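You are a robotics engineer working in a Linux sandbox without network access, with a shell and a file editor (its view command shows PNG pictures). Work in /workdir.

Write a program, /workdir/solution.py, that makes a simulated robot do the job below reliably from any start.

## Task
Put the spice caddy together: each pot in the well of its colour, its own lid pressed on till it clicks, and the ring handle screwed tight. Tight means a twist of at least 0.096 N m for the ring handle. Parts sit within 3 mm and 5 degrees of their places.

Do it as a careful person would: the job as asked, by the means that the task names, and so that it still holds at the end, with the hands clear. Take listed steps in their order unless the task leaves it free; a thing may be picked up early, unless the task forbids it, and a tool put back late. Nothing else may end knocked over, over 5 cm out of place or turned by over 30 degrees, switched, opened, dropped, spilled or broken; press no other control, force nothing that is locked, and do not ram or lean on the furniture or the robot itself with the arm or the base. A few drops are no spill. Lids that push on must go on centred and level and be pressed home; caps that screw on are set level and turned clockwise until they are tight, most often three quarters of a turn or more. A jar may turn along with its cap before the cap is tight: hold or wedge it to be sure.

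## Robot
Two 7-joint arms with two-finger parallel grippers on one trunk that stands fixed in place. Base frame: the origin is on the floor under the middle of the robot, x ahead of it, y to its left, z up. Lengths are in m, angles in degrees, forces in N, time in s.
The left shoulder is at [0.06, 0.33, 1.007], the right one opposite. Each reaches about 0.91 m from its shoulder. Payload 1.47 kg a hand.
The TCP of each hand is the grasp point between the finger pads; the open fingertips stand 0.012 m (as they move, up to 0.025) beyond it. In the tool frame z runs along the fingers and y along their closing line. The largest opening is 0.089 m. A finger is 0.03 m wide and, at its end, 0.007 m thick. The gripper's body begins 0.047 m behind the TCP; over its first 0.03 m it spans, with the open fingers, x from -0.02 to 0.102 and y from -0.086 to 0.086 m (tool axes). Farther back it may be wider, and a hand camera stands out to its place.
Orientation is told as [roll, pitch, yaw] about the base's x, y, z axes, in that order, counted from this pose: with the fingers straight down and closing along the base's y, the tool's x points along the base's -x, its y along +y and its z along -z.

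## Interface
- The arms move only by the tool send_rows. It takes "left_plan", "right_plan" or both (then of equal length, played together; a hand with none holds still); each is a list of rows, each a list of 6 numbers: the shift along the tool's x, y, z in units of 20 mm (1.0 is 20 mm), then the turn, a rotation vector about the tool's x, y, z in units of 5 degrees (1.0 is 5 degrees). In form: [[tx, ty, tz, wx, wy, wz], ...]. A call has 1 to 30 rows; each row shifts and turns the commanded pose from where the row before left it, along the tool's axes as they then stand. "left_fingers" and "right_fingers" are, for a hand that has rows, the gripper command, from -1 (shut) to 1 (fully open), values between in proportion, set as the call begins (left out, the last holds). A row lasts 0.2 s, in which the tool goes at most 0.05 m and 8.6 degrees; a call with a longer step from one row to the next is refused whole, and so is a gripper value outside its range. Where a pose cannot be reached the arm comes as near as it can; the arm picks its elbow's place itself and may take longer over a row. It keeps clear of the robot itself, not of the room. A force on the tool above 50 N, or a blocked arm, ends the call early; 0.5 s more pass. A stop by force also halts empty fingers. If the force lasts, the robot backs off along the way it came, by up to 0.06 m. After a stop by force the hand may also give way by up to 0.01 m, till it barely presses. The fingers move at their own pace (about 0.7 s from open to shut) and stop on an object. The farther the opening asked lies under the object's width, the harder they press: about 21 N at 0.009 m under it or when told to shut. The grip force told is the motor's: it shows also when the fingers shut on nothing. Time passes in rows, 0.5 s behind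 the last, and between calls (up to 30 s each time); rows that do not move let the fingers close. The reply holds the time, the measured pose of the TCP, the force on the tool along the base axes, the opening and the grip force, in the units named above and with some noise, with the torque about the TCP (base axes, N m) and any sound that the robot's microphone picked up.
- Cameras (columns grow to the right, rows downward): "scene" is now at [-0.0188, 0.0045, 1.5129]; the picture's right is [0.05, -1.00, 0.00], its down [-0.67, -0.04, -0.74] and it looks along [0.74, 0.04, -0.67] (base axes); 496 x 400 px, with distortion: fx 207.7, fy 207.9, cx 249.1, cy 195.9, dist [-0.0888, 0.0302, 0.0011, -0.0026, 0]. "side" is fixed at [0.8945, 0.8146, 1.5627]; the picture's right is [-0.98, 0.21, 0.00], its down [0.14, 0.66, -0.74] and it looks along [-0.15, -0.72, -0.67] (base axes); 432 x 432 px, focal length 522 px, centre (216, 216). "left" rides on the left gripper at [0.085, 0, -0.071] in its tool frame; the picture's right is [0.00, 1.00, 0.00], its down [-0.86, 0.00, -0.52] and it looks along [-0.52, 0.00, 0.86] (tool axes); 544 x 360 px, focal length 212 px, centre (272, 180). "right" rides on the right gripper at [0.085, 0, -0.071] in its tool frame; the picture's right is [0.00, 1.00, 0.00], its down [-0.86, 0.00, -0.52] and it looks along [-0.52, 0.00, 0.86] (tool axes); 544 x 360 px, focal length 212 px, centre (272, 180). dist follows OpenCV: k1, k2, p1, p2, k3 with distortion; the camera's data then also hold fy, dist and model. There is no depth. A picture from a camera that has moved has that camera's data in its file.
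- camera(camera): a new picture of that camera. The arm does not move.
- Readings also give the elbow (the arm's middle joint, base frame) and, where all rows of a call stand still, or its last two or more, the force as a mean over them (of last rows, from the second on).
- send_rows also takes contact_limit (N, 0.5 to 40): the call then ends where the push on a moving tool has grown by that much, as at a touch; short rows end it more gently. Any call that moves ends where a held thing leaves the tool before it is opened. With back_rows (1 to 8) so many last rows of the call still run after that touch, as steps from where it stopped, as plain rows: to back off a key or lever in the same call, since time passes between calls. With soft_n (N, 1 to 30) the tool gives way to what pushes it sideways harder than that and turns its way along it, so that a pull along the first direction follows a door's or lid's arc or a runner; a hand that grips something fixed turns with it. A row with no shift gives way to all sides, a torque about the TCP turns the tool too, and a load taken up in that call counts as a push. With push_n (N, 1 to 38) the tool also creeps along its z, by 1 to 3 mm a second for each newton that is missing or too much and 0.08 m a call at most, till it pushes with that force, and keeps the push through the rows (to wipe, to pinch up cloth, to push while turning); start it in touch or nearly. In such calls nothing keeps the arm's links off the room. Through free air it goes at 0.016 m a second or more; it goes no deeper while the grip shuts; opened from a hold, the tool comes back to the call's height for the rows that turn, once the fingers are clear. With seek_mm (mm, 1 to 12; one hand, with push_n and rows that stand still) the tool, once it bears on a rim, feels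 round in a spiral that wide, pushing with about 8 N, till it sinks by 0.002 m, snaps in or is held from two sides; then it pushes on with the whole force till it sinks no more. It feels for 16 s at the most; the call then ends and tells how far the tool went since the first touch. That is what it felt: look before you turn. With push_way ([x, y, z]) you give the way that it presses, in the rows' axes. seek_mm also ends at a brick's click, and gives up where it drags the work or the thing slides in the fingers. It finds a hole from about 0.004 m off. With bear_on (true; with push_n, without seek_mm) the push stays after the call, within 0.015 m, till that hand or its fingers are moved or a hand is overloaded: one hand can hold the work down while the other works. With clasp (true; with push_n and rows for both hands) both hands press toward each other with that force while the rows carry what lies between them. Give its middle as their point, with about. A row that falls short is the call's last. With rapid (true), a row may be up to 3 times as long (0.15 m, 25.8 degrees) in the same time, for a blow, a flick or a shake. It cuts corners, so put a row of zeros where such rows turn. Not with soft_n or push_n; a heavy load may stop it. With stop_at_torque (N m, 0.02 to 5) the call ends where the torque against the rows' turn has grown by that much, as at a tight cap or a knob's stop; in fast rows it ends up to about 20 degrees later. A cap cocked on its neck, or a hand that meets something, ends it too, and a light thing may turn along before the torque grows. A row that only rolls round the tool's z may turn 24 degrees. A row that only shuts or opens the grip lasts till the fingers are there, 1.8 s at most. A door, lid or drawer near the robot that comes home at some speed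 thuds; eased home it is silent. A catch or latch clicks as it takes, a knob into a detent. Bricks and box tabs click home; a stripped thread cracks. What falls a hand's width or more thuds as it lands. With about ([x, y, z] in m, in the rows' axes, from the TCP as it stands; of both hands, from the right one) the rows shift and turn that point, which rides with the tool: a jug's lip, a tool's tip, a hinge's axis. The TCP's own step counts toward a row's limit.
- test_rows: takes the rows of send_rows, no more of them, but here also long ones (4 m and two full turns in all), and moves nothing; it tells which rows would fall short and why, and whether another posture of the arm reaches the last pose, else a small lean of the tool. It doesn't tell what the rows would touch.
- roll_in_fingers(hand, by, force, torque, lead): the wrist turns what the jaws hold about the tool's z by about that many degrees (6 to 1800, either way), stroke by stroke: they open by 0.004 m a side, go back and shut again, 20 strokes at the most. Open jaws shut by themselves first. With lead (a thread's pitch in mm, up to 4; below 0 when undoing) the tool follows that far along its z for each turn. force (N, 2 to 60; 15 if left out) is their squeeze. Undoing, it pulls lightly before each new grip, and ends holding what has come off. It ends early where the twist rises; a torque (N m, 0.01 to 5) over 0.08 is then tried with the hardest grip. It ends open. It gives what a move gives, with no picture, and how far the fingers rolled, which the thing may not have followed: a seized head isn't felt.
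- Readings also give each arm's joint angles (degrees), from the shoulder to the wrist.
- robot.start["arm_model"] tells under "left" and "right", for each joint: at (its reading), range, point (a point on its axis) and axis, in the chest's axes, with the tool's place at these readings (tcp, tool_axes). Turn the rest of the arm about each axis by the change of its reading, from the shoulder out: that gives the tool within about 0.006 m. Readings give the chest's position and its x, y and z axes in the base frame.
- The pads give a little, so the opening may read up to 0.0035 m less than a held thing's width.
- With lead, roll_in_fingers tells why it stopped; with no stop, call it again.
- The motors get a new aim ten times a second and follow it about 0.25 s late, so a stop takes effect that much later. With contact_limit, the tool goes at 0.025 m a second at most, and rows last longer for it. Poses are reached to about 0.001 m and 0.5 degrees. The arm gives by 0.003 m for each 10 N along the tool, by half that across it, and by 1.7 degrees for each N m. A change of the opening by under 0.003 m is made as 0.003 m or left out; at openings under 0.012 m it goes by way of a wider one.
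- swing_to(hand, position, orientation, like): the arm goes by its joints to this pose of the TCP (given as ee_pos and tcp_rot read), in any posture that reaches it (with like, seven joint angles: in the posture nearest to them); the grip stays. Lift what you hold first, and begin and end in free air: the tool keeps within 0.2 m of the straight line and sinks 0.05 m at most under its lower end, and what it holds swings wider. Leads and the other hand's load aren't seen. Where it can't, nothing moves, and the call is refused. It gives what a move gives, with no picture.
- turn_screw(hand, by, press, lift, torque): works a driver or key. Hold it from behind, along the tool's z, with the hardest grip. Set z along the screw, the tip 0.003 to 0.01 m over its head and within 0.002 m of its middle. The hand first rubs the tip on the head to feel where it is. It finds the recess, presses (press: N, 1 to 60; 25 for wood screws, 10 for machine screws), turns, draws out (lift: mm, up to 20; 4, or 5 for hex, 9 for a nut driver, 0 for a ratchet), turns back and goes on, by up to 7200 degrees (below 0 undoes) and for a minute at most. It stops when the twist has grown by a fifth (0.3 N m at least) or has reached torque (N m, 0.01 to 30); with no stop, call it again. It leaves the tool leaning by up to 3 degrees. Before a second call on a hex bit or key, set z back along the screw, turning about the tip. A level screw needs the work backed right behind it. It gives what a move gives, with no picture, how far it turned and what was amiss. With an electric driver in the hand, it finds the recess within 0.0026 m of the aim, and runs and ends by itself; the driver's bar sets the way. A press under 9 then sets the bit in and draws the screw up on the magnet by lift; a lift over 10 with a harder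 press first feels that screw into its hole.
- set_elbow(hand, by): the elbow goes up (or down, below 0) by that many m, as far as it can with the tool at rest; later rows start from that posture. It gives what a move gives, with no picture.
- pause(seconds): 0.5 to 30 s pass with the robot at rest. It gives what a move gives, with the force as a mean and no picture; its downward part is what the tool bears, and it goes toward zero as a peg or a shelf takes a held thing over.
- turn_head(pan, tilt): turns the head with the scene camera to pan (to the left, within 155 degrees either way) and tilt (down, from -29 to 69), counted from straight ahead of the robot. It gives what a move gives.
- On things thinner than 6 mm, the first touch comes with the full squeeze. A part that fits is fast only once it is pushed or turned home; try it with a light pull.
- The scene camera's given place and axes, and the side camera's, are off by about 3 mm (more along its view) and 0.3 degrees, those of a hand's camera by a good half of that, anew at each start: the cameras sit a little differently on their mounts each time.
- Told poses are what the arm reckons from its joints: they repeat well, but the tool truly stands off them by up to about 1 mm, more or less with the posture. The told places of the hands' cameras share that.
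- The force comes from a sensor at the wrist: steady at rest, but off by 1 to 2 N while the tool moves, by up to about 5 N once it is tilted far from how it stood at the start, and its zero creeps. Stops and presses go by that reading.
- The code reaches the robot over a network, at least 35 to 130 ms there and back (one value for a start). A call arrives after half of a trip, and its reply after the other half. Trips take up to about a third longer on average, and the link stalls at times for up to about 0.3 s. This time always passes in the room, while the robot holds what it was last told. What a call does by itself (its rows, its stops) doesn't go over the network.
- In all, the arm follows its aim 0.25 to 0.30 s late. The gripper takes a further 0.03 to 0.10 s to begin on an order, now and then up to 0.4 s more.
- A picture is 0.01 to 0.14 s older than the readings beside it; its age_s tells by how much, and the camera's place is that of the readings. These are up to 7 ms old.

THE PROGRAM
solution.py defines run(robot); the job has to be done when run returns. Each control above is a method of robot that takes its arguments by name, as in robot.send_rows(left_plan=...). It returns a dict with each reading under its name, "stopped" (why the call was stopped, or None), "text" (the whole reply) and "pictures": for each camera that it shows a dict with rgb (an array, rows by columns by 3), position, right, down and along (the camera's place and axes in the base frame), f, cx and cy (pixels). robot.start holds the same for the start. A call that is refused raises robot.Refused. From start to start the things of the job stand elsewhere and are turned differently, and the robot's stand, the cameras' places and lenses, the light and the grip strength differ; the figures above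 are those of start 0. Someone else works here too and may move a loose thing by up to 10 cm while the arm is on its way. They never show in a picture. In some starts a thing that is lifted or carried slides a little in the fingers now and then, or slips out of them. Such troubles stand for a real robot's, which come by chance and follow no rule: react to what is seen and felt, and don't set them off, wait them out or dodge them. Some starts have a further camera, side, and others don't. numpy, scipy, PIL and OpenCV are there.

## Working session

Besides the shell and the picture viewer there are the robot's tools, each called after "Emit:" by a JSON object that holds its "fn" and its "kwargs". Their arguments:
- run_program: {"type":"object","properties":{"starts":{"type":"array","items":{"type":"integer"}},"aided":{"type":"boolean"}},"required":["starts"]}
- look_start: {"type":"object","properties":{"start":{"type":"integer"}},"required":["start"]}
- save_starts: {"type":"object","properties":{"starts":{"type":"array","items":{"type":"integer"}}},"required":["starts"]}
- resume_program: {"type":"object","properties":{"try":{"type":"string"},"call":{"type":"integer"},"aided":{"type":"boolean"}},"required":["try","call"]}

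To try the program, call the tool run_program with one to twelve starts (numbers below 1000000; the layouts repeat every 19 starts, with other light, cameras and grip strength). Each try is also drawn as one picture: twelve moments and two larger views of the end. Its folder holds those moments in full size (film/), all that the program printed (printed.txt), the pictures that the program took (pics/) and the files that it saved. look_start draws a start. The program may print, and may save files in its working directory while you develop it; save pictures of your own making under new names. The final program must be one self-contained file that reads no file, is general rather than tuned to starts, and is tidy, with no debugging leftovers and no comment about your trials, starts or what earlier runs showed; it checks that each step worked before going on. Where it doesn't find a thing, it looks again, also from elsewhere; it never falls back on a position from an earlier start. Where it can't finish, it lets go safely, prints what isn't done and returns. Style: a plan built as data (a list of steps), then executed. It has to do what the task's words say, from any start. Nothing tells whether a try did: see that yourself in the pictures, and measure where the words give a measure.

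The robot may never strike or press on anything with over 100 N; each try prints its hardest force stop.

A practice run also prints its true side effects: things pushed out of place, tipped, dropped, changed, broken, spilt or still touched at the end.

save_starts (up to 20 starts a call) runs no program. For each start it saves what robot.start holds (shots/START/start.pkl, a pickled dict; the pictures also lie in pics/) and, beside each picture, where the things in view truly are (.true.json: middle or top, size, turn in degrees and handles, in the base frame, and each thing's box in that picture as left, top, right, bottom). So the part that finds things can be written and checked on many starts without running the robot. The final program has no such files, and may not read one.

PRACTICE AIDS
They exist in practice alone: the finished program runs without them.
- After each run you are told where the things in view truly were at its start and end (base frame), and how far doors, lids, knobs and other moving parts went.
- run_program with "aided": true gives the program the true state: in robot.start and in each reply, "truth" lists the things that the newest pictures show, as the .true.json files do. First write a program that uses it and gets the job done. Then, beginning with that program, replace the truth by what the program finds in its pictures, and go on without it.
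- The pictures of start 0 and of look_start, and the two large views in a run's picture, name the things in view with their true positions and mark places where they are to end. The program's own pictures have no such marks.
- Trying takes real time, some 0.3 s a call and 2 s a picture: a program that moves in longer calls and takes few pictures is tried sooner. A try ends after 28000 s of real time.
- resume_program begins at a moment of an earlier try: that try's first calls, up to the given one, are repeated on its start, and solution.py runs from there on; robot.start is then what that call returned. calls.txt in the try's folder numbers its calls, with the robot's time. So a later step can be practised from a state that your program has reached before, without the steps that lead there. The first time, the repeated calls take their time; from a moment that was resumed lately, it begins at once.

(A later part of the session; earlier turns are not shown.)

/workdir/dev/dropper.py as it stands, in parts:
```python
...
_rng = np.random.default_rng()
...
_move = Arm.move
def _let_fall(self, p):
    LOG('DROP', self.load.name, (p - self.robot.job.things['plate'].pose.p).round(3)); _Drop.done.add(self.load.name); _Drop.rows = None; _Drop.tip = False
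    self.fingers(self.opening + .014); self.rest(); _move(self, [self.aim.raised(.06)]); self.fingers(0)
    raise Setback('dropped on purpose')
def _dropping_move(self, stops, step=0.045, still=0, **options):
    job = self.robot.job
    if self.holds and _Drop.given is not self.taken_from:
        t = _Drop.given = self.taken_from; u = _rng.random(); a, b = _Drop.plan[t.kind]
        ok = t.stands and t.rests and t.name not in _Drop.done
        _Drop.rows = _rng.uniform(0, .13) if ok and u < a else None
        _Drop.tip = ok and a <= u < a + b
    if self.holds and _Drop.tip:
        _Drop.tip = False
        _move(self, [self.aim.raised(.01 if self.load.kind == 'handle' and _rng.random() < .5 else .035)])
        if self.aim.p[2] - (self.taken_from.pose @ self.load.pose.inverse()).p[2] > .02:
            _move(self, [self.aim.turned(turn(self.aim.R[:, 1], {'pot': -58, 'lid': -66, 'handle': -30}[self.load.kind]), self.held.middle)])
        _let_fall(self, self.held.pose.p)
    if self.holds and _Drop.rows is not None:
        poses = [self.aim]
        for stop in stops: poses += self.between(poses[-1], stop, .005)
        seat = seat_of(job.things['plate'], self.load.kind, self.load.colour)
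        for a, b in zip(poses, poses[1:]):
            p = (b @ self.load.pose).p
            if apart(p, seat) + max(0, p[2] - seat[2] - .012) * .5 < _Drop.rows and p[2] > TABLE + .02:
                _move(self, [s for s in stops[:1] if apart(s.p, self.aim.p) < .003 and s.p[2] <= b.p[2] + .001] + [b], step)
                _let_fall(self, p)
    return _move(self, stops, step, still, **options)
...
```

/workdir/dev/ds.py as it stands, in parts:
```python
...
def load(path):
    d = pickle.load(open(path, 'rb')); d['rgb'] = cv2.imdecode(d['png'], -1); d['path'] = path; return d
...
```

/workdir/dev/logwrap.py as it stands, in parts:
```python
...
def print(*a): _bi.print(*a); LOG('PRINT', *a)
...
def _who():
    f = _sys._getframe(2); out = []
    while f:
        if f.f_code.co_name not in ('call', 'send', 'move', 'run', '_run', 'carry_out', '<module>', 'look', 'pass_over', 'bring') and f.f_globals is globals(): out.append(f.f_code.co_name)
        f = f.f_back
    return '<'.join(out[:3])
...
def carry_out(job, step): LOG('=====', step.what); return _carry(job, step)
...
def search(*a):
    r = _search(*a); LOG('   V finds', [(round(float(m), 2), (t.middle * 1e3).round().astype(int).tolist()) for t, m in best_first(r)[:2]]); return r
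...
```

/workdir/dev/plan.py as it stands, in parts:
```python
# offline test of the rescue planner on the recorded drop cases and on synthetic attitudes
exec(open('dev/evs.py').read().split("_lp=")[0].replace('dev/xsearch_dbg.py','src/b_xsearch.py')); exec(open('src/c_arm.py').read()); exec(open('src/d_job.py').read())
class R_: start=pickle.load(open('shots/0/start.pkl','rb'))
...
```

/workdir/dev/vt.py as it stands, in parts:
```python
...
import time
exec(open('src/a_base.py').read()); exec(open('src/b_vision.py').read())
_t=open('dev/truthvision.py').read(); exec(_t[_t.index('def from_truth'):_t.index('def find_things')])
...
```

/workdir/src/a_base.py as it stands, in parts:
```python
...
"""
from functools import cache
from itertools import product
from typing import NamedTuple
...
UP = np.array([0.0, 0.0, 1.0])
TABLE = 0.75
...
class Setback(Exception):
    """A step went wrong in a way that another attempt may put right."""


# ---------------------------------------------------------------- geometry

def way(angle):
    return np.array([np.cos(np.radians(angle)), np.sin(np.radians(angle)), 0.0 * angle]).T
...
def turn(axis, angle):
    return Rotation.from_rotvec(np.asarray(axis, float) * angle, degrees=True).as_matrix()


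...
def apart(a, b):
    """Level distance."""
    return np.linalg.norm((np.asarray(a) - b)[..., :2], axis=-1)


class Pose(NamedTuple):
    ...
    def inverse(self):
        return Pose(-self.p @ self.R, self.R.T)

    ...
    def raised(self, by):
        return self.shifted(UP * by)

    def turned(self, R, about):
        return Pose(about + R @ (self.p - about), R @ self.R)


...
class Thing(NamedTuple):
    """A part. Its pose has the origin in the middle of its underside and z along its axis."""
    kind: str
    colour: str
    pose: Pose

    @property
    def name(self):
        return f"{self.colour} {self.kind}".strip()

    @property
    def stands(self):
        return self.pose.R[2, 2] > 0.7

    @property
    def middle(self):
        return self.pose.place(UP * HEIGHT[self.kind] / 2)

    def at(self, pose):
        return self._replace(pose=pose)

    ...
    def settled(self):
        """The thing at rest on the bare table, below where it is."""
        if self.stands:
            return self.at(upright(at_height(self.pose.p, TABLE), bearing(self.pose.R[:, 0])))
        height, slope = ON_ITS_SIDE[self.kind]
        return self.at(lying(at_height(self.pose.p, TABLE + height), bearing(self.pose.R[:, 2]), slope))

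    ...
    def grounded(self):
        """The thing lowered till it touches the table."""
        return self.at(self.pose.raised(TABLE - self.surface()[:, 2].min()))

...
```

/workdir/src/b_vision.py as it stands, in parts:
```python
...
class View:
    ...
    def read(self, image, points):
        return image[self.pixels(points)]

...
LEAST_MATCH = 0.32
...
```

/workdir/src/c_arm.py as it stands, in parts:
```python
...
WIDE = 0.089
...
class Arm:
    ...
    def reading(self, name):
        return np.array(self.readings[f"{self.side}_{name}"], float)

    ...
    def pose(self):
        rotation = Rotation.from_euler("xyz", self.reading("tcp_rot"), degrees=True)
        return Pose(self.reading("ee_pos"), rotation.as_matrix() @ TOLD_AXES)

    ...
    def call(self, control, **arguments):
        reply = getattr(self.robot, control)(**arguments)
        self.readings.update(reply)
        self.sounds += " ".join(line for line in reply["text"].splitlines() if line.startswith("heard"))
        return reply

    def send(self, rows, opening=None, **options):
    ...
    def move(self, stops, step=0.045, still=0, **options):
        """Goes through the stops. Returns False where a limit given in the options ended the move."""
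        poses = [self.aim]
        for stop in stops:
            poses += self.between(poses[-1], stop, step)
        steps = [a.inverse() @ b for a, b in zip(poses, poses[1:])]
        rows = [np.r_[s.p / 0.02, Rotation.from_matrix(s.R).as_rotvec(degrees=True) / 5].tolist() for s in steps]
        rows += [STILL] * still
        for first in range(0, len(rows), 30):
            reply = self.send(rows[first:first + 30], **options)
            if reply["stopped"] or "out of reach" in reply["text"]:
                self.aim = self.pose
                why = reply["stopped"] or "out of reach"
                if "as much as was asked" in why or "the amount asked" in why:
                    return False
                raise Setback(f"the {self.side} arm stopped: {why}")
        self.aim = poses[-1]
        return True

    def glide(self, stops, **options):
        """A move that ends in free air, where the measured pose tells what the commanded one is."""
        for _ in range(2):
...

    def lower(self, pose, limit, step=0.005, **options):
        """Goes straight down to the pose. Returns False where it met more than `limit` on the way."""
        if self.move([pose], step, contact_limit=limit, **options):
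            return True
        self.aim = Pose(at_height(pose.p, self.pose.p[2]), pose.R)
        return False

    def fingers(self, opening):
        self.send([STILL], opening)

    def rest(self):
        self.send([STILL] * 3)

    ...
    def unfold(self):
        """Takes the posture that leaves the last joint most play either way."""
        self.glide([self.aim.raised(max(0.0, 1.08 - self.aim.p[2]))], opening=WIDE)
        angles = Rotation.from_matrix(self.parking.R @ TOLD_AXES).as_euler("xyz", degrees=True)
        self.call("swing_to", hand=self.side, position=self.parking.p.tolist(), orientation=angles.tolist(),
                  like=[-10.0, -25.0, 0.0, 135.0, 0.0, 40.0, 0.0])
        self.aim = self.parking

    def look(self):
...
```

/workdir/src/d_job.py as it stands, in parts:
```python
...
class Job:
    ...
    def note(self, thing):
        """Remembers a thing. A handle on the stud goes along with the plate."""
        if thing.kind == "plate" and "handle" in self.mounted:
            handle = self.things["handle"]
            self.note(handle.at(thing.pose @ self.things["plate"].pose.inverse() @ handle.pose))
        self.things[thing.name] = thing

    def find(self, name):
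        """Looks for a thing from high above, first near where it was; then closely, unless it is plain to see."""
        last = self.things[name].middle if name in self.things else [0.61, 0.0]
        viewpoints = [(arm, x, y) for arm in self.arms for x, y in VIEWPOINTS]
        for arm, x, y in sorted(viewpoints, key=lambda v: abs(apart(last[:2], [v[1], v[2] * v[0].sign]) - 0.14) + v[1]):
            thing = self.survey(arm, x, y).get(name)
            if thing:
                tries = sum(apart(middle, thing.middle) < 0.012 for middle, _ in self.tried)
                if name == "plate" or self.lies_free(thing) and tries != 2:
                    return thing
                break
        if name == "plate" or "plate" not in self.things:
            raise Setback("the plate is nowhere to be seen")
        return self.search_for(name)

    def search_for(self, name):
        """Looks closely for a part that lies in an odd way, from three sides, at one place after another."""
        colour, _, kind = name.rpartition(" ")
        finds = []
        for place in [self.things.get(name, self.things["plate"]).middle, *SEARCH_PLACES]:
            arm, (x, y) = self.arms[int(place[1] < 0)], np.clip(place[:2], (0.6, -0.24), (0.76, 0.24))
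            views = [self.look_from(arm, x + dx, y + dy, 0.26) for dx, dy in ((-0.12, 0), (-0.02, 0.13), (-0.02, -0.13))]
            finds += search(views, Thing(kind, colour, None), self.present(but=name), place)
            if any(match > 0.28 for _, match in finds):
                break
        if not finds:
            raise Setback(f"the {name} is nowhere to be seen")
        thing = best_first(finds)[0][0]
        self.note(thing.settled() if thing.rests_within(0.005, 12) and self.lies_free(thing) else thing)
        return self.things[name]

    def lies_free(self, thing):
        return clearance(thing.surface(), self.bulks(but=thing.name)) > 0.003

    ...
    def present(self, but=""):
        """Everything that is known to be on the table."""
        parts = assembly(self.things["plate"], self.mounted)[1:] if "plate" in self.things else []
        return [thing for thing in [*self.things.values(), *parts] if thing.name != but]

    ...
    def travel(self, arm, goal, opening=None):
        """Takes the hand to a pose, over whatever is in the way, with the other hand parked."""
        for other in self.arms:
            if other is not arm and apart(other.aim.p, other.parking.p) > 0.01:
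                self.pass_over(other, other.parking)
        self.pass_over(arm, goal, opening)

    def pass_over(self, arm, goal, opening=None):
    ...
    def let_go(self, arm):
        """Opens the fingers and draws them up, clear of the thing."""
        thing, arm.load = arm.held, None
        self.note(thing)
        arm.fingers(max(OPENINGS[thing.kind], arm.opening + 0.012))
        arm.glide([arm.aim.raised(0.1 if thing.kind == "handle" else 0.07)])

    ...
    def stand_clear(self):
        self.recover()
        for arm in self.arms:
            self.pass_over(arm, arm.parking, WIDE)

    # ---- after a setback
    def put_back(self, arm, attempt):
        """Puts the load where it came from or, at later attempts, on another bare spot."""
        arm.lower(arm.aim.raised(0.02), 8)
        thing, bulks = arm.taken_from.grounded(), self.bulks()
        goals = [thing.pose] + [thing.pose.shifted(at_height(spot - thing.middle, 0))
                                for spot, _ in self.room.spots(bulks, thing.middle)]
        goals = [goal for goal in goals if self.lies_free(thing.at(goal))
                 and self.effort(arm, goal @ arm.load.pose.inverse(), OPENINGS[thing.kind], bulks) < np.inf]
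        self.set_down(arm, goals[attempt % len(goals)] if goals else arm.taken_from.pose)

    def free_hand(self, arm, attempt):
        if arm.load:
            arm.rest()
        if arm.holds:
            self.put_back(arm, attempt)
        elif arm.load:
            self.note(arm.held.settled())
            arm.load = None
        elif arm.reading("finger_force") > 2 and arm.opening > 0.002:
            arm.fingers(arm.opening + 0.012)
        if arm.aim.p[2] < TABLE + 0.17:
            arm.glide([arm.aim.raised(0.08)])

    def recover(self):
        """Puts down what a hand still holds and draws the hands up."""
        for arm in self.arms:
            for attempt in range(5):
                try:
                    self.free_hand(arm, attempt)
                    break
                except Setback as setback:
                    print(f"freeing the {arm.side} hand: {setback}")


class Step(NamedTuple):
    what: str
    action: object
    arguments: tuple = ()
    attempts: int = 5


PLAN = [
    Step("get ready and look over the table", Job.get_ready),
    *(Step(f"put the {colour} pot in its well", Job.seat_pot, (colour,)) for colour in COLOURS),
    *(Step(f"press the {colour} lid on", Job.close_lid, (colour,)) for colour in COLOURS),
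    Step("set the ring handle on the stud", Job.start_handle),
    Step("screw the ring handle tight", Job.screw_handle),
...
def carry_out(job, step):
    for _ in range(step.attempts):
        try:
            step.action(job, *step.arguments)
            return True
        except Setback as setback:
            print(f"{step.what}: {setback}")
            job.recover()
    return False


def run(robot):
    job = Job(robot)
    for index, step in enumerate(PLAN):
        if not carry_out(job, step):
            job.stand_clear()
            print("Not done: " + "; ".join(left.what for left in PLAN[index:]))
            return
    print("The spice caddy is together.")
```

```bash
cd /workdir && sed -e 's/ F \[[^]]*\] Mz [^ ]* o [^ ]*//' -e 's/left hand out of reach, approached as far as the arm can://' runs/022_start1/log.txt | grep -v 'slack\|unfold' | cut -c1-230
```

```text
5 glide<go l t=11.8 [533.2, 106.3, 899.7] [-0.1, 30.9, 150.2] J [17, 2, 9, 140, 12, 7, -15]   
6 glide<go l t=12.7 [533.0, 107.6, 860.1] [-0.1, 30.9, 149.8] J [16, 8, 12, 141, 18, 0, -21]   
7 glide<go l t=14.3 [533.3, 107.4, 830.3] [-0.1, 30.9, 149.7] J [12, 13, 16, 141, 20, -5, -24]   
8 glide<go l t=15.4 [575.2, 94.6, 859.8] [-0.1, 30.9, 149.7] J [20, 14, 6, 132, 16, 3, -20]   
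9 glide<go l t=16.6 [616.2, 83.4, 859.9] [-0.1, 30.9, 149.7] J [20, 20, 4, 123, 14, 6, -19]   
10 glide<go l t=18.0 [700.3, 60.0, 860.4] [-0.1, 30.9, 150.2] J [22, 34, 2, 101, 11, 15, -17]   
11 glide<go l t=20.9 [468.5, 440.3, 1068.6] [0.3, 31.1, -179.7] J [0, -34, -17, 142, -2, 41, -15]   
12 glide<go l t=21.9 [470.1, 440.6, 1070.3] [0.3, 31.1, -179.7] J [1, -34, -17, 141, -2, 41, -15]   
15 glide<go l t=26.2 [533.3, 106.8, 899.8] [0.1, 31.2, 165.1] J [3, 2, 20, 139, -31, 9, 38]   
16 glide<go l t=27.1 [532.7, 107.4, 860.2] [0.1, 31.2, 165.1] J [7, 9, 13, 137, -54, 5, 57]   
17 glide<go l t=28.7 [532.6, 107.3, 830.0] [-0.2, 30.8, 164.9] J [12, 14, 7, 134, -69, 4, 71]   
18 glide<go l t=29.9 [575.5, 95.5, 860.6] [0.2, 30.8, 161.6] J [1, 16, 20, 129, -46, 7, 44]   
19 glide<go l t=31.0 [616.5, 82.9, 859.9] [-0.1, 31.1, 157.2] J [-3, 23, 24, 120, -42, 9, 34]   
20 glide<go l t=32.4 [700.5, 60.2, 859.8] [-0.1, 30.7, 149.7] J [-6, 39, 32, 99, -36, 19, 15]   
21 glide<go l t=35.4 [468.8, 439.9, 1069.3] [0.2, 31.1, -180.0] J [-46, -35, 22, 140, 34, 49, -42]   
24 glide<go l t=40.6 [532.7, 106.6, 899.5] [0.0, 30.9, 135.2] J [29, 2, -3, 137, 41, 15, -56]   
25 glide<go l t=41.6 [533.2, 107.4, 859.9] [-0.1, 30.9, 135.0] J [28, 8, 0, 136, 55, 11, -69]   
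26 glide<go l t=42.9 [532.8, 106.8, 830.0] [-0.1, 30.9, 135.0] J [25, 13, 4, 134, 67, 8, -81]   
27 glide<go l t=44.2 [574.4, 95.3, 860.2] [-0.2, 30.9, 138.3] J [30, 15, -3, 128, 49, 11, -60]   
28 glide<go l t=45.3 [616.6, 83.7, 860.2] [0.4, 31.1, 142.6] J [32, 21, -7, 119, 44, 12, -52]   
29 glide<go l t=46.7 [700.0, 60.0, 860.2] [-0.1, 31.1, 149.8] J [37, 35, -15, 99, 35, 18, -34]   
30 glide<go l t=49.8 [469.1, 439.5, 1069.0] [0.1, 31.1, -179.9] J [21, -40, -33, 141, -21, 44, 0]   
33 glide<go l t=54.0 [560.4, 289.7, 900.3] [-0.1, 31.0, 180.0] J [-10, -2, 13, 145, -14, 6, 17]   
34 glide<go l t=55.0 [560.1, 289.7, 860.4] [-0.1, 31.1, 179.9] J [-8, 5, 7, 144, -40, 0, 38]   
35 glide<go l t=56.5 [560.2, 290.2, 830.0] [-0.1, 31.1, 179.9] J [7, 11, -11, 140, -64, -5, 61]   
36 glide<go l t=57.9 [595.0, 231.9, 859.7] [-0.1, 30.8, 172.8] J [-10, 12, 16, 135, -38, 3, 35]   
37 glide<go l t=59.3 [629.3, 174.6, 860.5] [0.4, 31.0, 165.1] J [-10, 20, 22, 126, -35, 6, 28]   
38 glide<go l t=61.2 [699.9, 60.5, 859.7] [0.1, 30.9, 150.2] J [-4, 38, 29, 100, -33, 18, 14]   
39 glide<go l t=64.1 [470.1, 440.3, 1069.9] [-0.1, 31.0, 180.0] J [-45, -35, 22, 140, 33, 48, -41]   
42 glide<go l t=68.4 [534.8, 349.8, 899.9] [-0.1, 30.9, -180.0] J [-1, -6, 0, 150, 7, 5, -9]   
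43 glide<go l t=69.4 [534.5, 350.3, 859.8] [-0.1, 30.9, -179.9] J [3, 1, -1, 151, 23, -3, -22]   
44 glide<go l t=70.9 [535.2, 349.8, 830.1] [-0.1, 30.9, -179.9] J [-17, 8, 25, 146, 58, -8, -53]   
45 glide<go l t=72.3 [576.1, 277.2, 860.3] [0.0, 31.0, 172.5] J [21, 8, -11, 142, 27, 0, -24]   
46 glide<go l t=73.6 [617.6, 205.2, 860.2] [0.0, 30.9, 164.8] J [23, 15, -8, 131, 25, 4, -23]   
47 glide<go l t=75.6 [699.3, 59.5, 860.3] [-0.2, 31.3, 149.9] J [28, 34, -5, 101, 21, 15, -25]   
48 glide<go l t=78.7 [470.2, 441.1, 1070.3] [0.2, 31.0, -180.0] J [8, -35, -23, 141, -8, 42, -10]   
51 glide<go l t=82.5 [535.4, 349.2, 899.9] [-0.2, 31.0, -165.2] J [-29, -7, 25, 149, -25, 8, 36]   
52 glide<go l t=83.5 [534.4, 350.0, 859.6] [-0.2, 31.0, -165.2] J [-39, 1, 30, 146, -60, 5, 65]   
53 glide<go l t=84.9 [535.0, 350.4, 830.1] [-0.2, 31.0, -165.2] J [-36, 8, 27, 141, -85, 6, 87]   
54 glide<go l t=86.3 [576.8, 277.2, 860.6] [0.3, 31.1, -175.7] J [-39, 11, 39, 136, -63, 9, 63]   
55 glide<go l t=87.6 [617.8, 205.1, 860.0] [0.2, 30.9, 172.5] J [-32, 22, 42, 126, -62, 13, 54]   
56 glide<go l t=89.6 [700.0, 60.1, 860.5] [-0.1, 30.8, 150.0] J [-19, 47, 48, 97, -58, 27, 28]   
57 glide<go l t=92.7 [469.1, 440.6, 1068.7] [0.1, 31.0, -179.9] J [-136, 53, 132, 138, -45, 55, 18]   
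58 glide<go l t=93.7 [470.2, 439.8, 1069.9] [0.1, 31.0, -179.8] J [-136, 53, 133, 138, -45, 55, 18]   
```

```bash
cd /workdir && python3 - <<'E'
def sub(s, old, new):
    assert s.count(old) == 1, (s.count(old), old)
    return s.replace(old, new)
def between(s, a, b, new):
    i = s.index(a); j = s.index(b, i)
    return s[:i] + new + s[j:]
s = open('src/a_base.py').read()
s = sub(s, "from functools import cache\n", "from contextlib import suppress\nfrom functools import cache\n")
s = sub(s, '''may put right."""
''', '''may put right."""


class OutOfReach(Setback):
    """An arm fell short of a pose."""
''')
open('src/a_base.py', 'w').write(s)

s = open('src/c_arm.py').read()
s = sub(s, '''        reply = getattr(self.robot, control)(**arguments)
''', '''        try:
            reply = getattr(self.robot, control)(**arguments)
        except self.robot.Refused as refusal:
            raise Setback(f"the {self.side} arm refused: {refusal}") from refusal
''')
s = between(s, '''            if reply["stopped"] or "out of reach"''', "        self.aim = poses[-1]", '''            why = reply["stopped"]
            if why or "out of reach" in reply["text"]:
                self.aim = self.pose
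                if not why:
                    raise OutOfReach(f"the {self.side} arm does not reach that far")
                if "as much as was asked" in why or "the amount asked" in why:
                    return False
                raise Setback(f"the {self.side} arm stopped: {why}")
''')
s = sub(s, '''    def lower(self, pose''', '''    def rise(self, by, **options):
        """Goes up, as far as the arm reaches."""
        with suppress(OutOfReach):
            self.glide([self.aim.raised(max(0.0, by))], **options)

    def lower(self, pose''')
s = sub(s, "        self.glide([self.aim.raised(max(0.0, 1.08 - self.aim.p[2]))], opening=WIDE)\n", "        self.rise(1.08 - self.aim.p[2], opening=WIDE)\n")
s = sub(s, '''    @property
    def held(self):''', '''    @property
    def contorted(self):
        """Whether the shoulder or the wrist has turned over, which costs reach."""
        return abs(self.reading("joint angles")[[0, 2, 4]]).max() > 110

    @property
    def held(self):''')
s = sub(s, "        self.aim = self.parking\n", "        self.aim = self.parking if np.linalg.norm(self.pose.p - self.parking.p) < 0.003 else self.pose\n")
open('src/c_arm.py', 'w').write(s)

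s = open('src/d_job.py').read()
s = sub(s, '''                self.pass_over(other, other.parking)
        self.pass_over(arm, goal, opening)
''', '''                self.park(other)
        if arm.contorted and not arm.load:
            arm.unfold()
        self.pass_over(arm, goal, opening)

    def park(self, arm):
        if arm.contorted:
            arm.unfold()
        else:
            self.pass_over(arm, arm.parking)
''')
s = sub(s, "            self.pass_over(arm, arm.parking, WIDE)\n", "            self.park(arm)\n")
s = sub(s, '''arm.glide([arm.aim.raised(0.1 if thing.kind == "handle" else 0.07)])''', '''arm.rise(0.1 if thing.kind == "handle" else 0.07)''')
s = sub(s, "        arm.lower(arm.aim.raised(0.02), 8)\n", "        with suppress(OutOfReach):\n            arm.lower(arm.aim.raised(0.02), 8)\n")
s = between(s, "    def free_hand(", "class Step", '''    def free_hand(self, arm, attempt):
        if arm.load:
            arm.rest()
        if arm.holds and attempt < 4:
            self.put_back(arm, attempt)
        elif arm.holds:
            with suppress(OutOfReach):
                arm.lower(arm.held.grounded().pose @ arm.load.pose.inverse(), 6)
            self.let_go(arm)
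        elif arm.load:
            self.note(arm.held.settled())
            arm.load = None
        elif arm.reading("finger_force") > 2 and arm.opening > 0.002:
            arm.fingers(arm.opening + 0.012)
        arm.rise(min(0.08, TABLE + 0.22 - arm.aim.p[2]))

    def recover(self):
        """Puts down what a hand still holds and draws the hands up. Returns whether both are free."""
        for arm in self.arms:
            for attempt in range(7):
                try:
                    self.free_hand(arm, attempt)
                    break
                except Setback as setback:
                    print(f"freeing the {arm.side} hand: {setback}")
        return not any(arm.load for arm in self.arms)


''')
s = sub(s, '''            job.recover()
    return False
''', '''            if not job.recover():
                break
    return False
''')
s = sub(s, '''        self.recover()
        for arm in self.arms:
''', '''        if not self.recover():
            raise Setback("a hand cannot let go")
        for arm in self.arms:
''')
s = sub(s, '''            job.stand_clear()
            print("Not''', '''            carry_out(job, PLAN[-1])
            print("Not''')
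s = sub(s, "for left in PLAN[index:]))", "for left in PLAN[index:-1] or [step]))")
s = between(s, "            finds += search(views", "        if not finds:", '''            for thing, match in search(views, Thing(kind, colour, None), self.present(but=name), place):
                if match > LEAST_MATCH or apart(thing.middle, self.things["plate"].middle) < 0.13:
                    finds.append((thing, match - 0.04 * self.tries_at(thing)))
            if any(match > 0.28 for _, match in finds):
                break
''')
s = sub(s, '''                tries = sum(apart(middle, thing.middle) < 0.012 for middle, _ in self.tried)
                if name == "plate" or self.lies_free(thing) and tries != 2:''', '''                if name == "plate" or self.lies_free(thing) and self.tries_at(thing) != 2:''')
s = sub(s, '''    def lies_free(''', '''    def tries_at(self, thing):
        return sum(apart(middle, thing.middle) < 0.012 for middle, _ in self.tried)

    def lies_free(''')
s = sub(s, "attempts: int = 5", "attempts: int = 7")
open('src/d_job.py', 'w').write(s)

s = open('src/c_arm.py').read()
s = sub(s, '''        with suppress(OutOfReach):
            self.glide([self.aim.raised(max(0.0, by))], **options)''', '''        if by > 0 or options:
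            with suppress(OutOfReach):
                self.glide([self.aim.raised(max(0.0, by))], **options)''')
open('src/c_arm.py', 'w').write(s)

s = open('dev/dropper.py').read()
s = sub(s, '''            _move(self, [self.aim.turned(turn(self.aim.R[:, 1], {'pot': -58, 'lid': -66, 'handle': -30}[self.load.kind]), self.held.middle)])
''', '''            with suppress(OutOfReach):
                side = self.aim.turned(turn(UP, _rng.choice([-1, 1]) * _rng.uniform(30, 80)), self.held.middle)
                _move(self, [side, side.turned(turn(side.R[:, 1], {'pot': -70, 'lid': -72, 'handle': -30}[self.load.kind]), self.held.middle)])
''')
s = sub(s, "self.rest(); _move(self, [self.aim.raised(.06)]); self.fingers(0)", "self.rest(); self.rise(.06); self.fingers(0)")
open('dev/dropper.py', 'w').write(s)
s = open('dev/logwrap.py').read()
s = s.replace("'bring')", "'bring', '_dropping_move', '_logged_pick', '_logged_search')")
open('dev/logwrap.py', 'w').write(s)
E
cat > dev/sum <<'E'
for r in "$@"; do echo "## $r"; grep -n 'PICK.*lean\|PRINT\|DROP\|SEARCH\|finds\|Traceback\|Error\|left the tool' runs/$r/log.txt | grep -v 'tilt 31 roll -\?0 head -\?[0-9]* -> tilt 31 roll -\?0 .* lean 0 at .* 0.7[58][48]' | cut -c1-200; done
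E
sh dev/mk logwrap dropper
```

```text
(no output)
```

Emit:
{"fn": "run_program", "kwargs": {"starts": [3,5,12], "aided": true}}

```text
start 3: the program ran to its end; ended at 954 s after 481 calls; force stops 0; side effects: none; picture: runs/023_start3/film.png
truly, at the start (base frame, m): caddy plate middle [0.707, 0.072, 0.758], turned -90.0 degrees; red spice pot middle [0.56, 0.287, 0.77], turned -76.0 degrees; green spice pot middle [0.783, 0.273, 0.77], turned -71.0 degrees; blue spice pot middle [0.566, 0.089, 0.77], turned -60.0 degrees; white spice pot middle [0.678, 0.206, 0.77], turned -108.0 degrees; ring handle middle [0.769, -0.13, 0.757], turned -167.0 degrees; red pot lid middle [0.661, -0.113, 0.769], turned 138.0 degrees; green pot lid middle [0.57, -0.134, 0.769], turned -67.0 degrees; blue pot lid middle [0.759, -0.241, 0.769], turned 111.0 degrees; white pot lid middle [0.623, -0.247, 0.769], turned 152.0 degrees
truly, at the end (base frame, m): caddy plate middle [0.707, 0.073, 0.758], turned -90.0 degrees; red spice pot middle [0.672, 0.108, 0.774], turned -90.0 degrees; green spice pot middle [0.671, 0.037, 0.774], turned 54.0 degrees; blue spice pot middle [0.742, 0.037, 0.774], turned -148.0 degrees; white spice pot middle [0.743, 0.108, 0.774], turned -169.0 degrees; ring handle middle [0.707, 0.073, 0.811], turned 26.0 degrees; red pot lid middle [0.672, 0.108, 0.807], turned 165.0 degrees; green pot lid middle [0.671, 0.037, 0.807], turned -51.0 degrees; blue pot lid middle [0.742, 0.037, 0.807], turned 67.0 degrees; white pot lid middle [0.743, 0.108, 0.807], turned -164.0 degrees; water jug middle [0.65, 0.7, 0.855], turned -160.0 degrees; plain brass plate middle [0.75, -0.41, 0.76], turned 0.0 degrees
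put the blue pot in its well: dropped on purpose
put the green pot in its well: dropped on purpose
press the blue lid on: dropped on purpose
press the white lid on: dropped on purpose
press the red lid on: dropped on purpose
set the ring handle on the stud: dropped on purpose
The spice caddy is together.

start 5: the program ran to its end; ended at 842 s after 440 calls; force stops 0; side effects: none; picture: runs/023_start5/film.png
truly, at the start (base frame, m): caddy plate middle [0.715, 0.031, 0.758], turned -100.0 degrees; red spice pot middle [0.611, 0.296, 0.77], turned -84.0 degrees; green spice pot middle [0.738, 0.308, 0.77], turned -105.0 degrees; blue spice pot middle [0.561, 0.181, 0.77], turned -87.0 degrees; white spice pot middle [0.671, 0.211, 0.77], turned -62.0 degrees; ring handle middle [0.533, -0.255, 0.757], turned -180.0 degrees; red pot lid middle [0.736, -0.156, 0.769], turned -95.0 degrees; green pot lid middle [0.661, -0.107, 0.769], turned 1.0 degrees; blue pot lid middle [0.745, -0.236, 0.769], turned -24.0 degrees; white pot lid middle [0.642, -0.253, 0.769], turned 72.0 degrees
truly, at the end (base frame, m): caddy plate middle [0.716, 0.032, 0.758], turned -100.0 degrees; red spice pot middle [0.687, 0.073, 0.774], turned -36.0 degrees; green spice pot middle [0.675, 0.003, 0.774], turned -100.0 degrees; blue spice pot middle [0.745, -0.01, 0.774], turned -159.0 degrees; white spice pot middle [0.756, 0.06, 0.774], turned -62.0 degrees; ring handle middle [0.716, 0.032, 0.811], turned -161.0 degrees; red pot lid middle [0.687, 0.073, 0.807], turned -80.0 degrees; green pot lid middle [0.675, 0.003, 0.807], turned 15.0 degrees; blue pot lid middle [0.745, -0.01, 0.807], turned -10.0 degrees; white pot lid middle [0.756, 0.06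, 0.807], turned 102.0 degrees; water jug middle [0.65, 0.7, 0.855], turned -160.0 degrees; plain brass plate middle [0.75, -0.41, 0.76], turned 0.0 degrees
put the blue pot in its well: dropped on purpose
put the red pot in its well: dropped on purpose
put the green pot in its well: dropped on purpose
set the ring handle on the stud: dropped on purpose
set the ring handle on the stud: the left arm does not reach that far
The spice caddy is together.

start 12: the program ran to its end; ended at 881 s after 435 calls; force stops 0; side effects: none; picture: runs/023_start12/film.png
truly, at the start (base frame, m): caddy plate middle [0.683, -0.072, 0.758], turned -65.0 degrees; red spice pot middle [0.6, 0.225, 0.77], turned -88.0 degrees; green spice pot middle [0.715, 0.216, 0.77], turned -89.0 degrees; blue spice pot middle [0.583, 0.148, 0.77], turned -88.0 degrees; white spice pot middle [0.703, 0.131, 0.77], turned -115.0 degrees; ring handle middle [0.656, -0.194, 0.762], turned 154.0 degrees; red pot lid middle [0.779, -0.25, 0.769], turned 103.0 degrees; green pot lid middle [0.63, -0.332, 0.769], turned 57.0 degrees; blue pot lid middle [0.746, -0.336, 0.769], turned -97.0 degrees; white pot lid middle [0.545, -0.355, 0.769], turned -174.0 degrees; water jug middle [0.65, 0.6, 0.855], turned -160.0 degrees
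truly, at the end (base frame, m): caddy plate middle [0.677, -0.069, 0.758], turned -65.0 degrees; red spice pot middle [0.631, -0.051, 0.774], turned 171.0 degrees; green spice pot middle [0.66, -0.115, 0.774], turned -60.0 degrees; blue spice pot middle [0.724, -0.085, 0.774], turned -117.0 degrees; white spice pot middle [0.694, -0.021, 0.774], turned -154.0 degrees; ring handle middle [0.677, -0.069, 0.811], turned -111.0 degrees; red pot lid middle [0.631, -0.051, 0.807], turned 133.0 degrees; green pot lid middle [0.66, -0.115, 0.807], turned 72.0 degrees; blue pot lid middle [0.724, -0.085, 0.807], turned -81.0 degrees; white pot lid middle [0.694, -0.022, 0.807], turned -145.0 degrees; water jug middle [0.65, 0.6, 0.855], turned -160.0 degrees; plain brass plate middle [0.75, -0.51, 0.76], turned 0.0 degrees
put the white pot in its well: dropped on purpose
put the red pot in its well: dropped on purpose
put the green pot in its well: dropped on purpose
set the ring handle on the stud: dropped on purpose
The spice caddy is together.
```

```bash
cd /workdir; sh dev/sum 023_start3 023_start5 023_start12
```

```text
## 023_start3
30:DROP blue pot [-0.136  0.035  0.047]
35:PRINT put the blue pot in its well: dropped on purpose
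138:DROP green pot [-0.044  0.014  0.06 ]
143:PRINT put the green pot in its well: dropped on purpose
174:   V finds [(0.41, [648, 64, 780]), (0.41, [648, 64, 780])]
175:   V SEARCH green pot tilt 65 [648.  64. 780.]  [(66, [-0.3, 0.1, -0.5])]
176:   PICK green pot left cost 6.5 w=0.05 tilt -14 roll -5 head -112 -> tilt 51 roll 0 head -15 lean 0 at [0.625 0.2   0.75 ]
231:DROP blue lid [ 0.043 -0.304  0.031]
236:PRINT press the blue lid on: dropped on purpose
281:DROP white lid [-0.088 -0.316  0.033]
286:PRINT press the white lid on: dropped on purpose
336:DROP red lid [-0.039  0.034  0.055]
341:PRINT press the red lid on: dropped on purpose
373:   V finds [(0.31, [672, 109, 811]), (0.31, [672, 109, 811])]
374:   V SEARCH red lid tilt 17 [672. 109. 811.]  [(16, [-0.4, 0.5, 0.0])]
375:   PICK red lid right cost 1.2 w=0.016 tilt 17 roll -0 head 30 -> tilt 34 roll 0 head 45 lean 0 at [0.675 0.225 0.75 ]
446:   PICK handle left cost 16.1 w=0.01556 tilt 56 roll -15 head -98 -> tilt -39 roll 0 head -135 lean 0 at [ 0.625 -0.075  0.75 ]
461:   PICK handle left cost 1.6 w=0.007 tilt 20 roll 0 head -30 -> tilt 20 roll 0 head 23 lean 0 at [0.707 0.072 0.763]
476:DROP handle [-0.049 -0.025  0.089]
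481:PRINT set the ring handle on the stud: dropped on purpose
488:   PICK handle right cost 10.3 w=0.01556 tilt 56 roll -0 head 117 -> tilt -39 roll -0 head 75 lean 0 at [ 0.625 -0.175  0.75 ]
502:   PICK handle left cost 2.0 w=0.007 tilt 20 roll 0 head -15 -> tilt 20 roll 0 head 23 lean 0 at [0.707 0.071 0.763]
631:PRINT The spice caddy is together.
## 023_start5
28:DROP blue pot [-0.156  0.168  0.048]
33:PRINT put the blue pot in its well: dropped on purpose
122:DROP red pot [-0.11   0.246  0.046]
127:PRINT put the red pot in its well: dropped on purpose
190:DROP green pot [-0.066 -0.029  0.043]
195:PRINT put the green pot in its well: dropped on purpose
209:   V finds [(0.51, [650, 1, 781]), (0.51, [650, 1, 781])]
210:   V SEARCH green pot tilt 1 [650.   1. 781.]  [(0, [0.3, 0.1, 0.5])]
211:   PICK green pot right cost 5.5 w=0.05 tilt 1 roll -0 head 23 -> tilt 0 roll 0 head 30 lean 0 at [ 0.575 -0.05   0.75 ]
359:   PICK handle right cost 5.3 w=0.01556 tilt 56 roll 0 head -87 -> tilt -39 roll -0 head 45 lean 0 at [ 0.575 -0.225  0.75 ]
373:   PICK handle left cost 1.5 w=0.007 tilt 20 roll 0 head -45 -> tilt 20 roll 0 head 20 lean 0 at [0.715 0.03  0.763]
385:DROP handle [-0.141 -0.248  0.032]
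390:PRINT set the ring handle on the stud: dropped on purpose
397:   PICK handle left cost 5.4 w=0.01556 tilt 56 roll -0 head -75 -> tilt -39 roll -0 head -135 lean 0 at [ 0.575 -0.125  0.75 ]
410:PRINT set the ring handle on the stud: the left arm does not reach that far
423:   PICK handle left cost 6.4 w=0.01556 tilt 56 roll -0 head -76 -> tilt -39 roll 0 head -135 lean 0 at [ 0.575 -0.125  0.75 ]
438:   PICK handle left cost 1.6 w=0.007 tilt 20 roll 0 head -45 -> tilt 20 roll 0 head 20 lean 0 at [0.714 0.027 0.763]
571:PRINT The spice caddy is together.
## 023_start12
57:DROP white pot [0.013 0.218 0.037]
62:PRINT put the white pot in its well: dropped on purpose
112:DROP red pot [-0.086  0.294  0.034]
117:PRINT put the red pot in its well: dropped on purpose
166:DROP green pot [0.018 0.279 0.038]
171:PRINT put the green pot in its well: dropped on purpose
326:   V finds [(0.45, [655, -197, 763]), (0.45, [655, -197, 762])]
327:   V SEARCH handle tilt 90 [ 655. -197.  763.]  [(89, [-0.9, -2.6, 0.5])]
328:   PICK handle right cost 9.7 w=0.01556 tilt 25 roll -0 head -117 -> tilt 30 roll 0 head 15 lean 95 at [ 0.75  -0.212  0.761]
342:   PICK handle right cost 4.6 w=0.01556 tilt 56 roll -0 head 15 -> tilt -39 roll 0 head -75 lean 0 at [ 0.7   -0.225  0.75 ]
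356:   PICK handle right cost 1.6 w=0.007 tilt 20 roll 0 head 15 -> tilt 20 roll 0 head 67 lean 0 at [ 0.683 -0.072  0.763]
371:DROP handle [0.    0.    0.075]
376:PRINT set the ring handle on the stud: dropped on purpose
405:   V finds [(0.27, [683, -72, 813]), (0.27, [683, -72, 813])]
413:   V finds [(0.31, [682, -71, 813]), (0.31, [682, -71, 813])]
414:   V SEARCH handle tilt 0 [682. -71. 813.]  [(0, [-1.0, 1.0, -2.0])]
415:   PICK handle left cost 3.2 w=0.039 tilt 17 roll 0 head -22 -> tilt 17 roll 0 head -60 lean 0 at [ 0.6  -0.2   0.75]
431:   PICK handle right cost 1.8 w=0.007 tilt 20 roll 0 head 30 -> tilt 20 roll 0 head 68 lean 0 at [ 0.682 -0.07   0.763]
564:PRINT The spice caddy is together.
```

```bash
cd /workdir && sed -n 405,412p runs/023_start5/log.txt | cut -c1-330; echo; sed -n '431,475p' runs/023_start12/log.txt | cut -c1-260; grep -n 'refit_plate' runs/023_start12/log.txt | tail -5
```

```text
   V refine handle  m=0.64 err [-0.7, -0.6, 0.3] yaw -0.3 tilt 95
290 fingers<pick<take l t=542.4 [541.5, -171.0, 779.6] [-0.3, 56.5, 104.6] F [1.7, 0.5, 0.6] Mz -0.15 o 0.0148 J [176, -68, -130, 106, -20, -14, -47] {'fingers': -1.0}  
291 glide<pick<take l t=543.8 [540.9, -170.5, 810.1] [-0.2, 56.4, 104.6] F [1.2, 0.1, -1.3] Mz -0.16 o 0.0148 J [175, -63, -128, 108, -18, -12, -45]   
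292 glide<pick<take l t=544.8 [542.5, -171.8, 808.2] [-0.2, 56.4, 104.6] F [1.2, 0.2, -1.3] Mz -0.16 o 0.0148 J [176, -64, -128, 108, -18, -12, -45]   
293 glide<travel<set_down l t=546.0 [542.5, -170.1, 816.9] [-1.6, 55.6, 102.9] F [1.1, 0.4, -1.6] Mz -0.16 o 0.0148 J [175, -62, -128, 108, -18, -11, -45]  ['left hand out of reach, approached as far as the arm can: row 2 (row 2: joint 1 at its end (1 is at the shoulder); short by 0.001 m and 7.0 degrees)'] 
PRINT set the ring handle on the stud: the left arm does not reach that far
294 rest<free_hand<recover l t=547.2 [542.6, -170.1, 816.9] [-1.6, 55.6, 102.9] F [1.1, 0.3, -1.6] Mz -0.16 o 0.0148 J [175, -62, -128, 108, -18, -11, -45]   
295 lower<put_back<free_hand l t=548.8 [542.7, -170.1, 837.1] [-1.6, 55.6, 102.9] F [0.8, -0.1, -1.4] Mz -0.09 o 0.0148 J [174, -59, -127, 109, -18, -9, -44] {'contact_limit': 8}  

   PICK handle right cost 1.8 w=0.007 tilt 20 roll 0 head 30 -> tilt 20 roll 0 head 68 lean 0 at [ 0.682 -0.07   0.763]
312 glide<park<travel l t=640.3 [469.3, 439.4, 1070.4] [0.0, 30.8, -180.0] F [-0.2, -0.4, -0.3] Mz 0.02 o 0.058 J [-2, -34, -14, 141, 0, 42, -16]   
313 glide<travel<pick r t=643.1 [595.8, -202.7, 904.8] [0.1, 20.0, -150.0] F [-0.2, -0.5, -0.6] Mz 0.01 o 0.0887 J [-28, 11, 40, 124, -2, 28, -18] {'fingers': 1.0}  
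314 camera right sight<pick<take 
   V refine handle stands m=0.48 err [1.7, 0.3, -0.0] yaw 2.0 tilt 0
315 glide<pick<take r t=644.3 [596.3, -203.2, 895.5] [-0.2, 19.7, -150.1] F [-0.2, -0.4, -0.6] Mz 0.0 o 0.036 J [-27, 12, 40, 125, -3, 27, -17] {'fingers': -0.19}  
316 lower<pick<take r t=647.1 [596.6, -203.4, 850.9] [0.2, 20.0, -150.0] F [-0.2, -0.2, -0.4] Mz -0.01 o 0.036 J [-25, 18, 37, 127, -11, 20, -12] {'contact_limit': 8}  
317 camera right sight<pick<take 
   V refine handle stands m=0.46 err [1.2, -0.3, -0.0] yaw 0.1 tilt 0
318 fingers<pick<take r t=648.5 [596.9, -203.3, 851.0] [0.1, 20.0, -150.0] F [-0.3, -0.1, -0.3] Mz 0.0 o 0.0064 J [-25, 18, 37, 126, -11, 20, -12] {'fingers': -1.0}  
319 glide<pick<take r t=649.8 [597.1, -203.1, 880.9] [0.2, 20.0, -150.0] F [0.0, -0.5, -1.7] Mz 0.01 o 0.0064 J [-28, 14, 40, 126, -6, 24, -14]   
320 glide<travel<sight_seat r t=652.2 [647.9, -163.8, 939.4] [0.0, 20.0, -110.3] F [0.0, -0.1, -1.7] Mz -0.01 o 0.0064 J [-32, 30, 51, 99, -8, 50, -52]   
321 camera right sight_seat<insert<start_handle 
   V in_hand handle  m=0.46 err [-0.4, -0.6, -0.6] yaw -2.2 tilt 0
   V refit_plate plate stands m=0.59 err [-0.8, -0.9, 0.0] yaw 0.5 tilt 0
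322 glide<travel<insert r t=655.2 [677.0, -72.0, 880.4] [0.0, 20.0, -110.3] F [-0.1, -0.4, -1.7] Mz -0.01 o 0.0064 J [-14, 43, 43, 88, -16, 46, -42]   cpu=0.6
323 rest<insert<start_handle r t=656.4 [677.1, -72.0, 880.8] [0.0, 20.0, -110.3] F [-0.1, -0.3, -1.7] Mz -0.01 o 0.0064 J [-14, 43, 43, 88, -16, 46, -42]   
324 lower<insert<start_handle r t=659.0 [676.9, -72.0, 863.6] [0.0, 20.1, -110.3] F [-0.5, 0.0, 1.6] Mz -0.01 o 0.0064 J [-13, 44, 42, 89, -17, 44, -42] {'contact_limit': 8}  
325 start_handle r t=663.8 [675.2, -68.4, 863.6] [0.0, 20.2, 159.3] F [2.8, 0.6, 1.3] Mz 0.03 o 0.0064 J [24, 35, 3, 90, -24, 44, 63]   
326 bear<start_handle r t=665.1 [675.2, -68.3, 863.7] [0.0, 20.1, 159.2] F [4.6, 0.7, -2.0] Mz 0.04 o 0.0064 J [24, 35, 3, 89, -24, 44, 63]   
327 bear<start_handle r t=666.5 [674.7, -68.5, 863.7] [0.1, 20.0, 159.2] F [4.8, 1.3, -4.3] Mz 0.03 o 0.0064 J [24, 35, 3, 89, -24, 44, 63]   
328 bear<start_handle r t=667.9 [674.8, -68.5, 863.7] [0.2, 20.0, 159.4] F [0.3, -1.9, -3.9] Mz -0.01 o 0.0064 J [23, 36, 5, 89, -26, 44, 64]   
329 bear<start_handle r t=669.2 [674.8, -68.4, 863.7] [0.2, 20.0, 159.4] F [-1.9, -3.1, -1.7] Mz -0.01 o 0.0064 J [23, 36, 5, 89, -26, 44, 64]   
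330 bear<start_handle r t=670.6 [674.8, -68.4, 863.7] [0.1, 20.0, 159.3] F [-2.7, -3.6, -0.4] Mz -0.02 o 0.0064 J [23, 36, 5, 89, -26, 44, 64]   
331 fingers<let_go<start_handle r t=672.2 [675.1, -68.5, 863.8] [0.0, 20.1, 159.3] F [-0.5, -0.4, -0.4] Mz 0.02 o 0.058 J [23, 35, 5, 89, -26, 44, 64] {'fingers': 0.3}  
332 glide<rise<let_go r t=673.6 [674.3, -67.8, 963.1] [0.0, 20.1, 159.4] F [-0.4, -0.5, -0.5] Mz 0.02 o 0.058 J [22, 30, 6, 82, -22, 56, 59]   
===== screw the ring handle tight
333 glide<travel<look_from r t=675.9 [568.0, -119.5, 1046.2] [0.1, 28.1, 179.8] F [-0.4, -0.6, -0.6] Mz 0.03 o 0.0887 J [17, -4, 9, 118, -17, 42, 37] {'fingers': 1.0}  
334 glide<travel<look_from r t=676.9 [567.9, -120.5, 1048.5] [0.1, 28.1, -179.7] F [-0.1, -0.3, -0.6] Mz 0.0 o 0.0887 J [17, -4, 9, 118, -17, 42, 36] {'fingers': 1.0}  
335 camera right look_from<survey<find 
   V found {'plate': [678, -69]}
336 glide<travel<reach_for_ring r t=680.5 [675.9, -74.2, 917.4] [-0.2, 20.2, -112.4] F [-0.2, -0.2, -0.7] Mz -0.02 o 0.0887 J [4, 33, 18, 87, 7, 49, -53] {'fingers': 1.0}  
337 camera right reach_for_ring<screw_handle 
   V refit_plate plate stands m=0.60 err [-1.0, -1.4, 0.0] yaw 0.5 tilt 0
338 glide<reach_for_ring<screw_handle r t=682.5 [674.7, -74.2, 907.2] [-0.2, 20.2, -112.4] F [0.0, -0.4, -0.4] Mz 0.0 o 0.058 J [4, 33, 18, 88, 8, 47, -54] {'fingers': 0.3}  
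339 lower<reach_for_ring<screw_handle r t=685.1 [675.0, -74.0, 862.2] [-0.2, 20.2, -112.4] F [0.1, -0.4, -0.3] Mz 0.0 o 0.058 J [4, 36, 18, 90, 7, 42, -55] {'contact_limit': 8}  
340 rest<screw_handle r t=686.2 [674.9, -74.0, 862.3] [-0.2, 20.2, -112.4] F [0.0, -0.4, -0.2] Mz 0.0 o 0.058 J [4, 36, 18, 90, 7, 42, -55]   
341 fingers<screw_handle r t=687.9 [675.4, -73.9, 863.2] [0.1, 19.9, -112.4] F [2.6, -0.1, 0.9] Mz 0.0 o 0.0389 J [5, 36, 18, 90, 7, 42, -54] {'fingers': -1.0}  
342 turn_ring<screw_handle r t=692.1 [672.8, -67.8, 863.2] [0.1, 20.3, 157.9] F [2.5, -0.1, 1.2] Mz 0.03 o 0.0389 J [44, 37, -22, 90, -4, 41, 53] {'stop_at_torque': 0.1}  
343 fingers<screw_handle r t=693.1 [672.0, -67.9, 862.8] [0.2, 19.8, 158.0] F [-0.2, -0.5, -0.5] Mz 0.02 o 0.058 J [44, 37, -21, 90, -4, 42, 53] {'fingers': 0.3}  
344 glide<screw_handle r t=696.2 [674.1, -75.0, 863.9] [0.1, 20.0, -112.1] F [-0.3, -0.3, -0.7] Mz -0.02 o 0.058 J [6, 36, 16, 91, 8, 42, -56]   
345 rest<screw_handle r t=697.4 [674.1, -75.0, 864.0] [0.1, 20.0, -112.2] F [-0.3, -0.4, -0.7] Mz -0.02 o 0.058 J [6, 36, 16, 91, 8, 42, -55]   
346 fingers<screw_handle r t=698.8 [674.5, -75.2, 864.0] [0.2, 20.0, -112.2] F [1.2, -0.7, -0.6] Mz -0.02 o 0.0064 J [6, 36, 16, 91, 8, 42, -55] {'fingers': -1.0}  
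347 turn_ring<screw_handle r t=702.9 [671.5, -67.2, 864.2] [0.2, 20.1, 158.0] F [-0.6, 0.6, -0.3] Mz 0.02 o 0.0064 J [46, 37, -24, 90, -1, 42, 51] {'stop_at_torque': 0.1}  
348 fingers<screw_handle r t=704.1 [670.7, -67.3, 864.2] [0.2, 20.1, 158.0] F [-0.2, -0.5, -0.4] Mz 0.01 o 0.0577 J [46, 37, -24, 90, -2, 42, 52] {'fingers': 0.3}  
280:   V refit_plate plate stands m=0.56 err [-0.7, -0.5, 0.0] yaw 0.5 tilt 0
307:   V refit_plate plate stands m=0.53 err [-0.7, -0.3, 0.0] yaw 0.5 tilt 0
369:   V refit_plate plate stands m=0.57 err [-1.3, -0.6, 0.0] yaw 0.5 tilt 0
445:   V refit_plate plate stands m=0.59 err [-0.8, -0.9, 0.0] yaw 0.5 tilt 0
464:   V refit_plate plate stands m=0.60 err [-1.0, -1.4, 0.0] yaw 0.5 tilt 0
```

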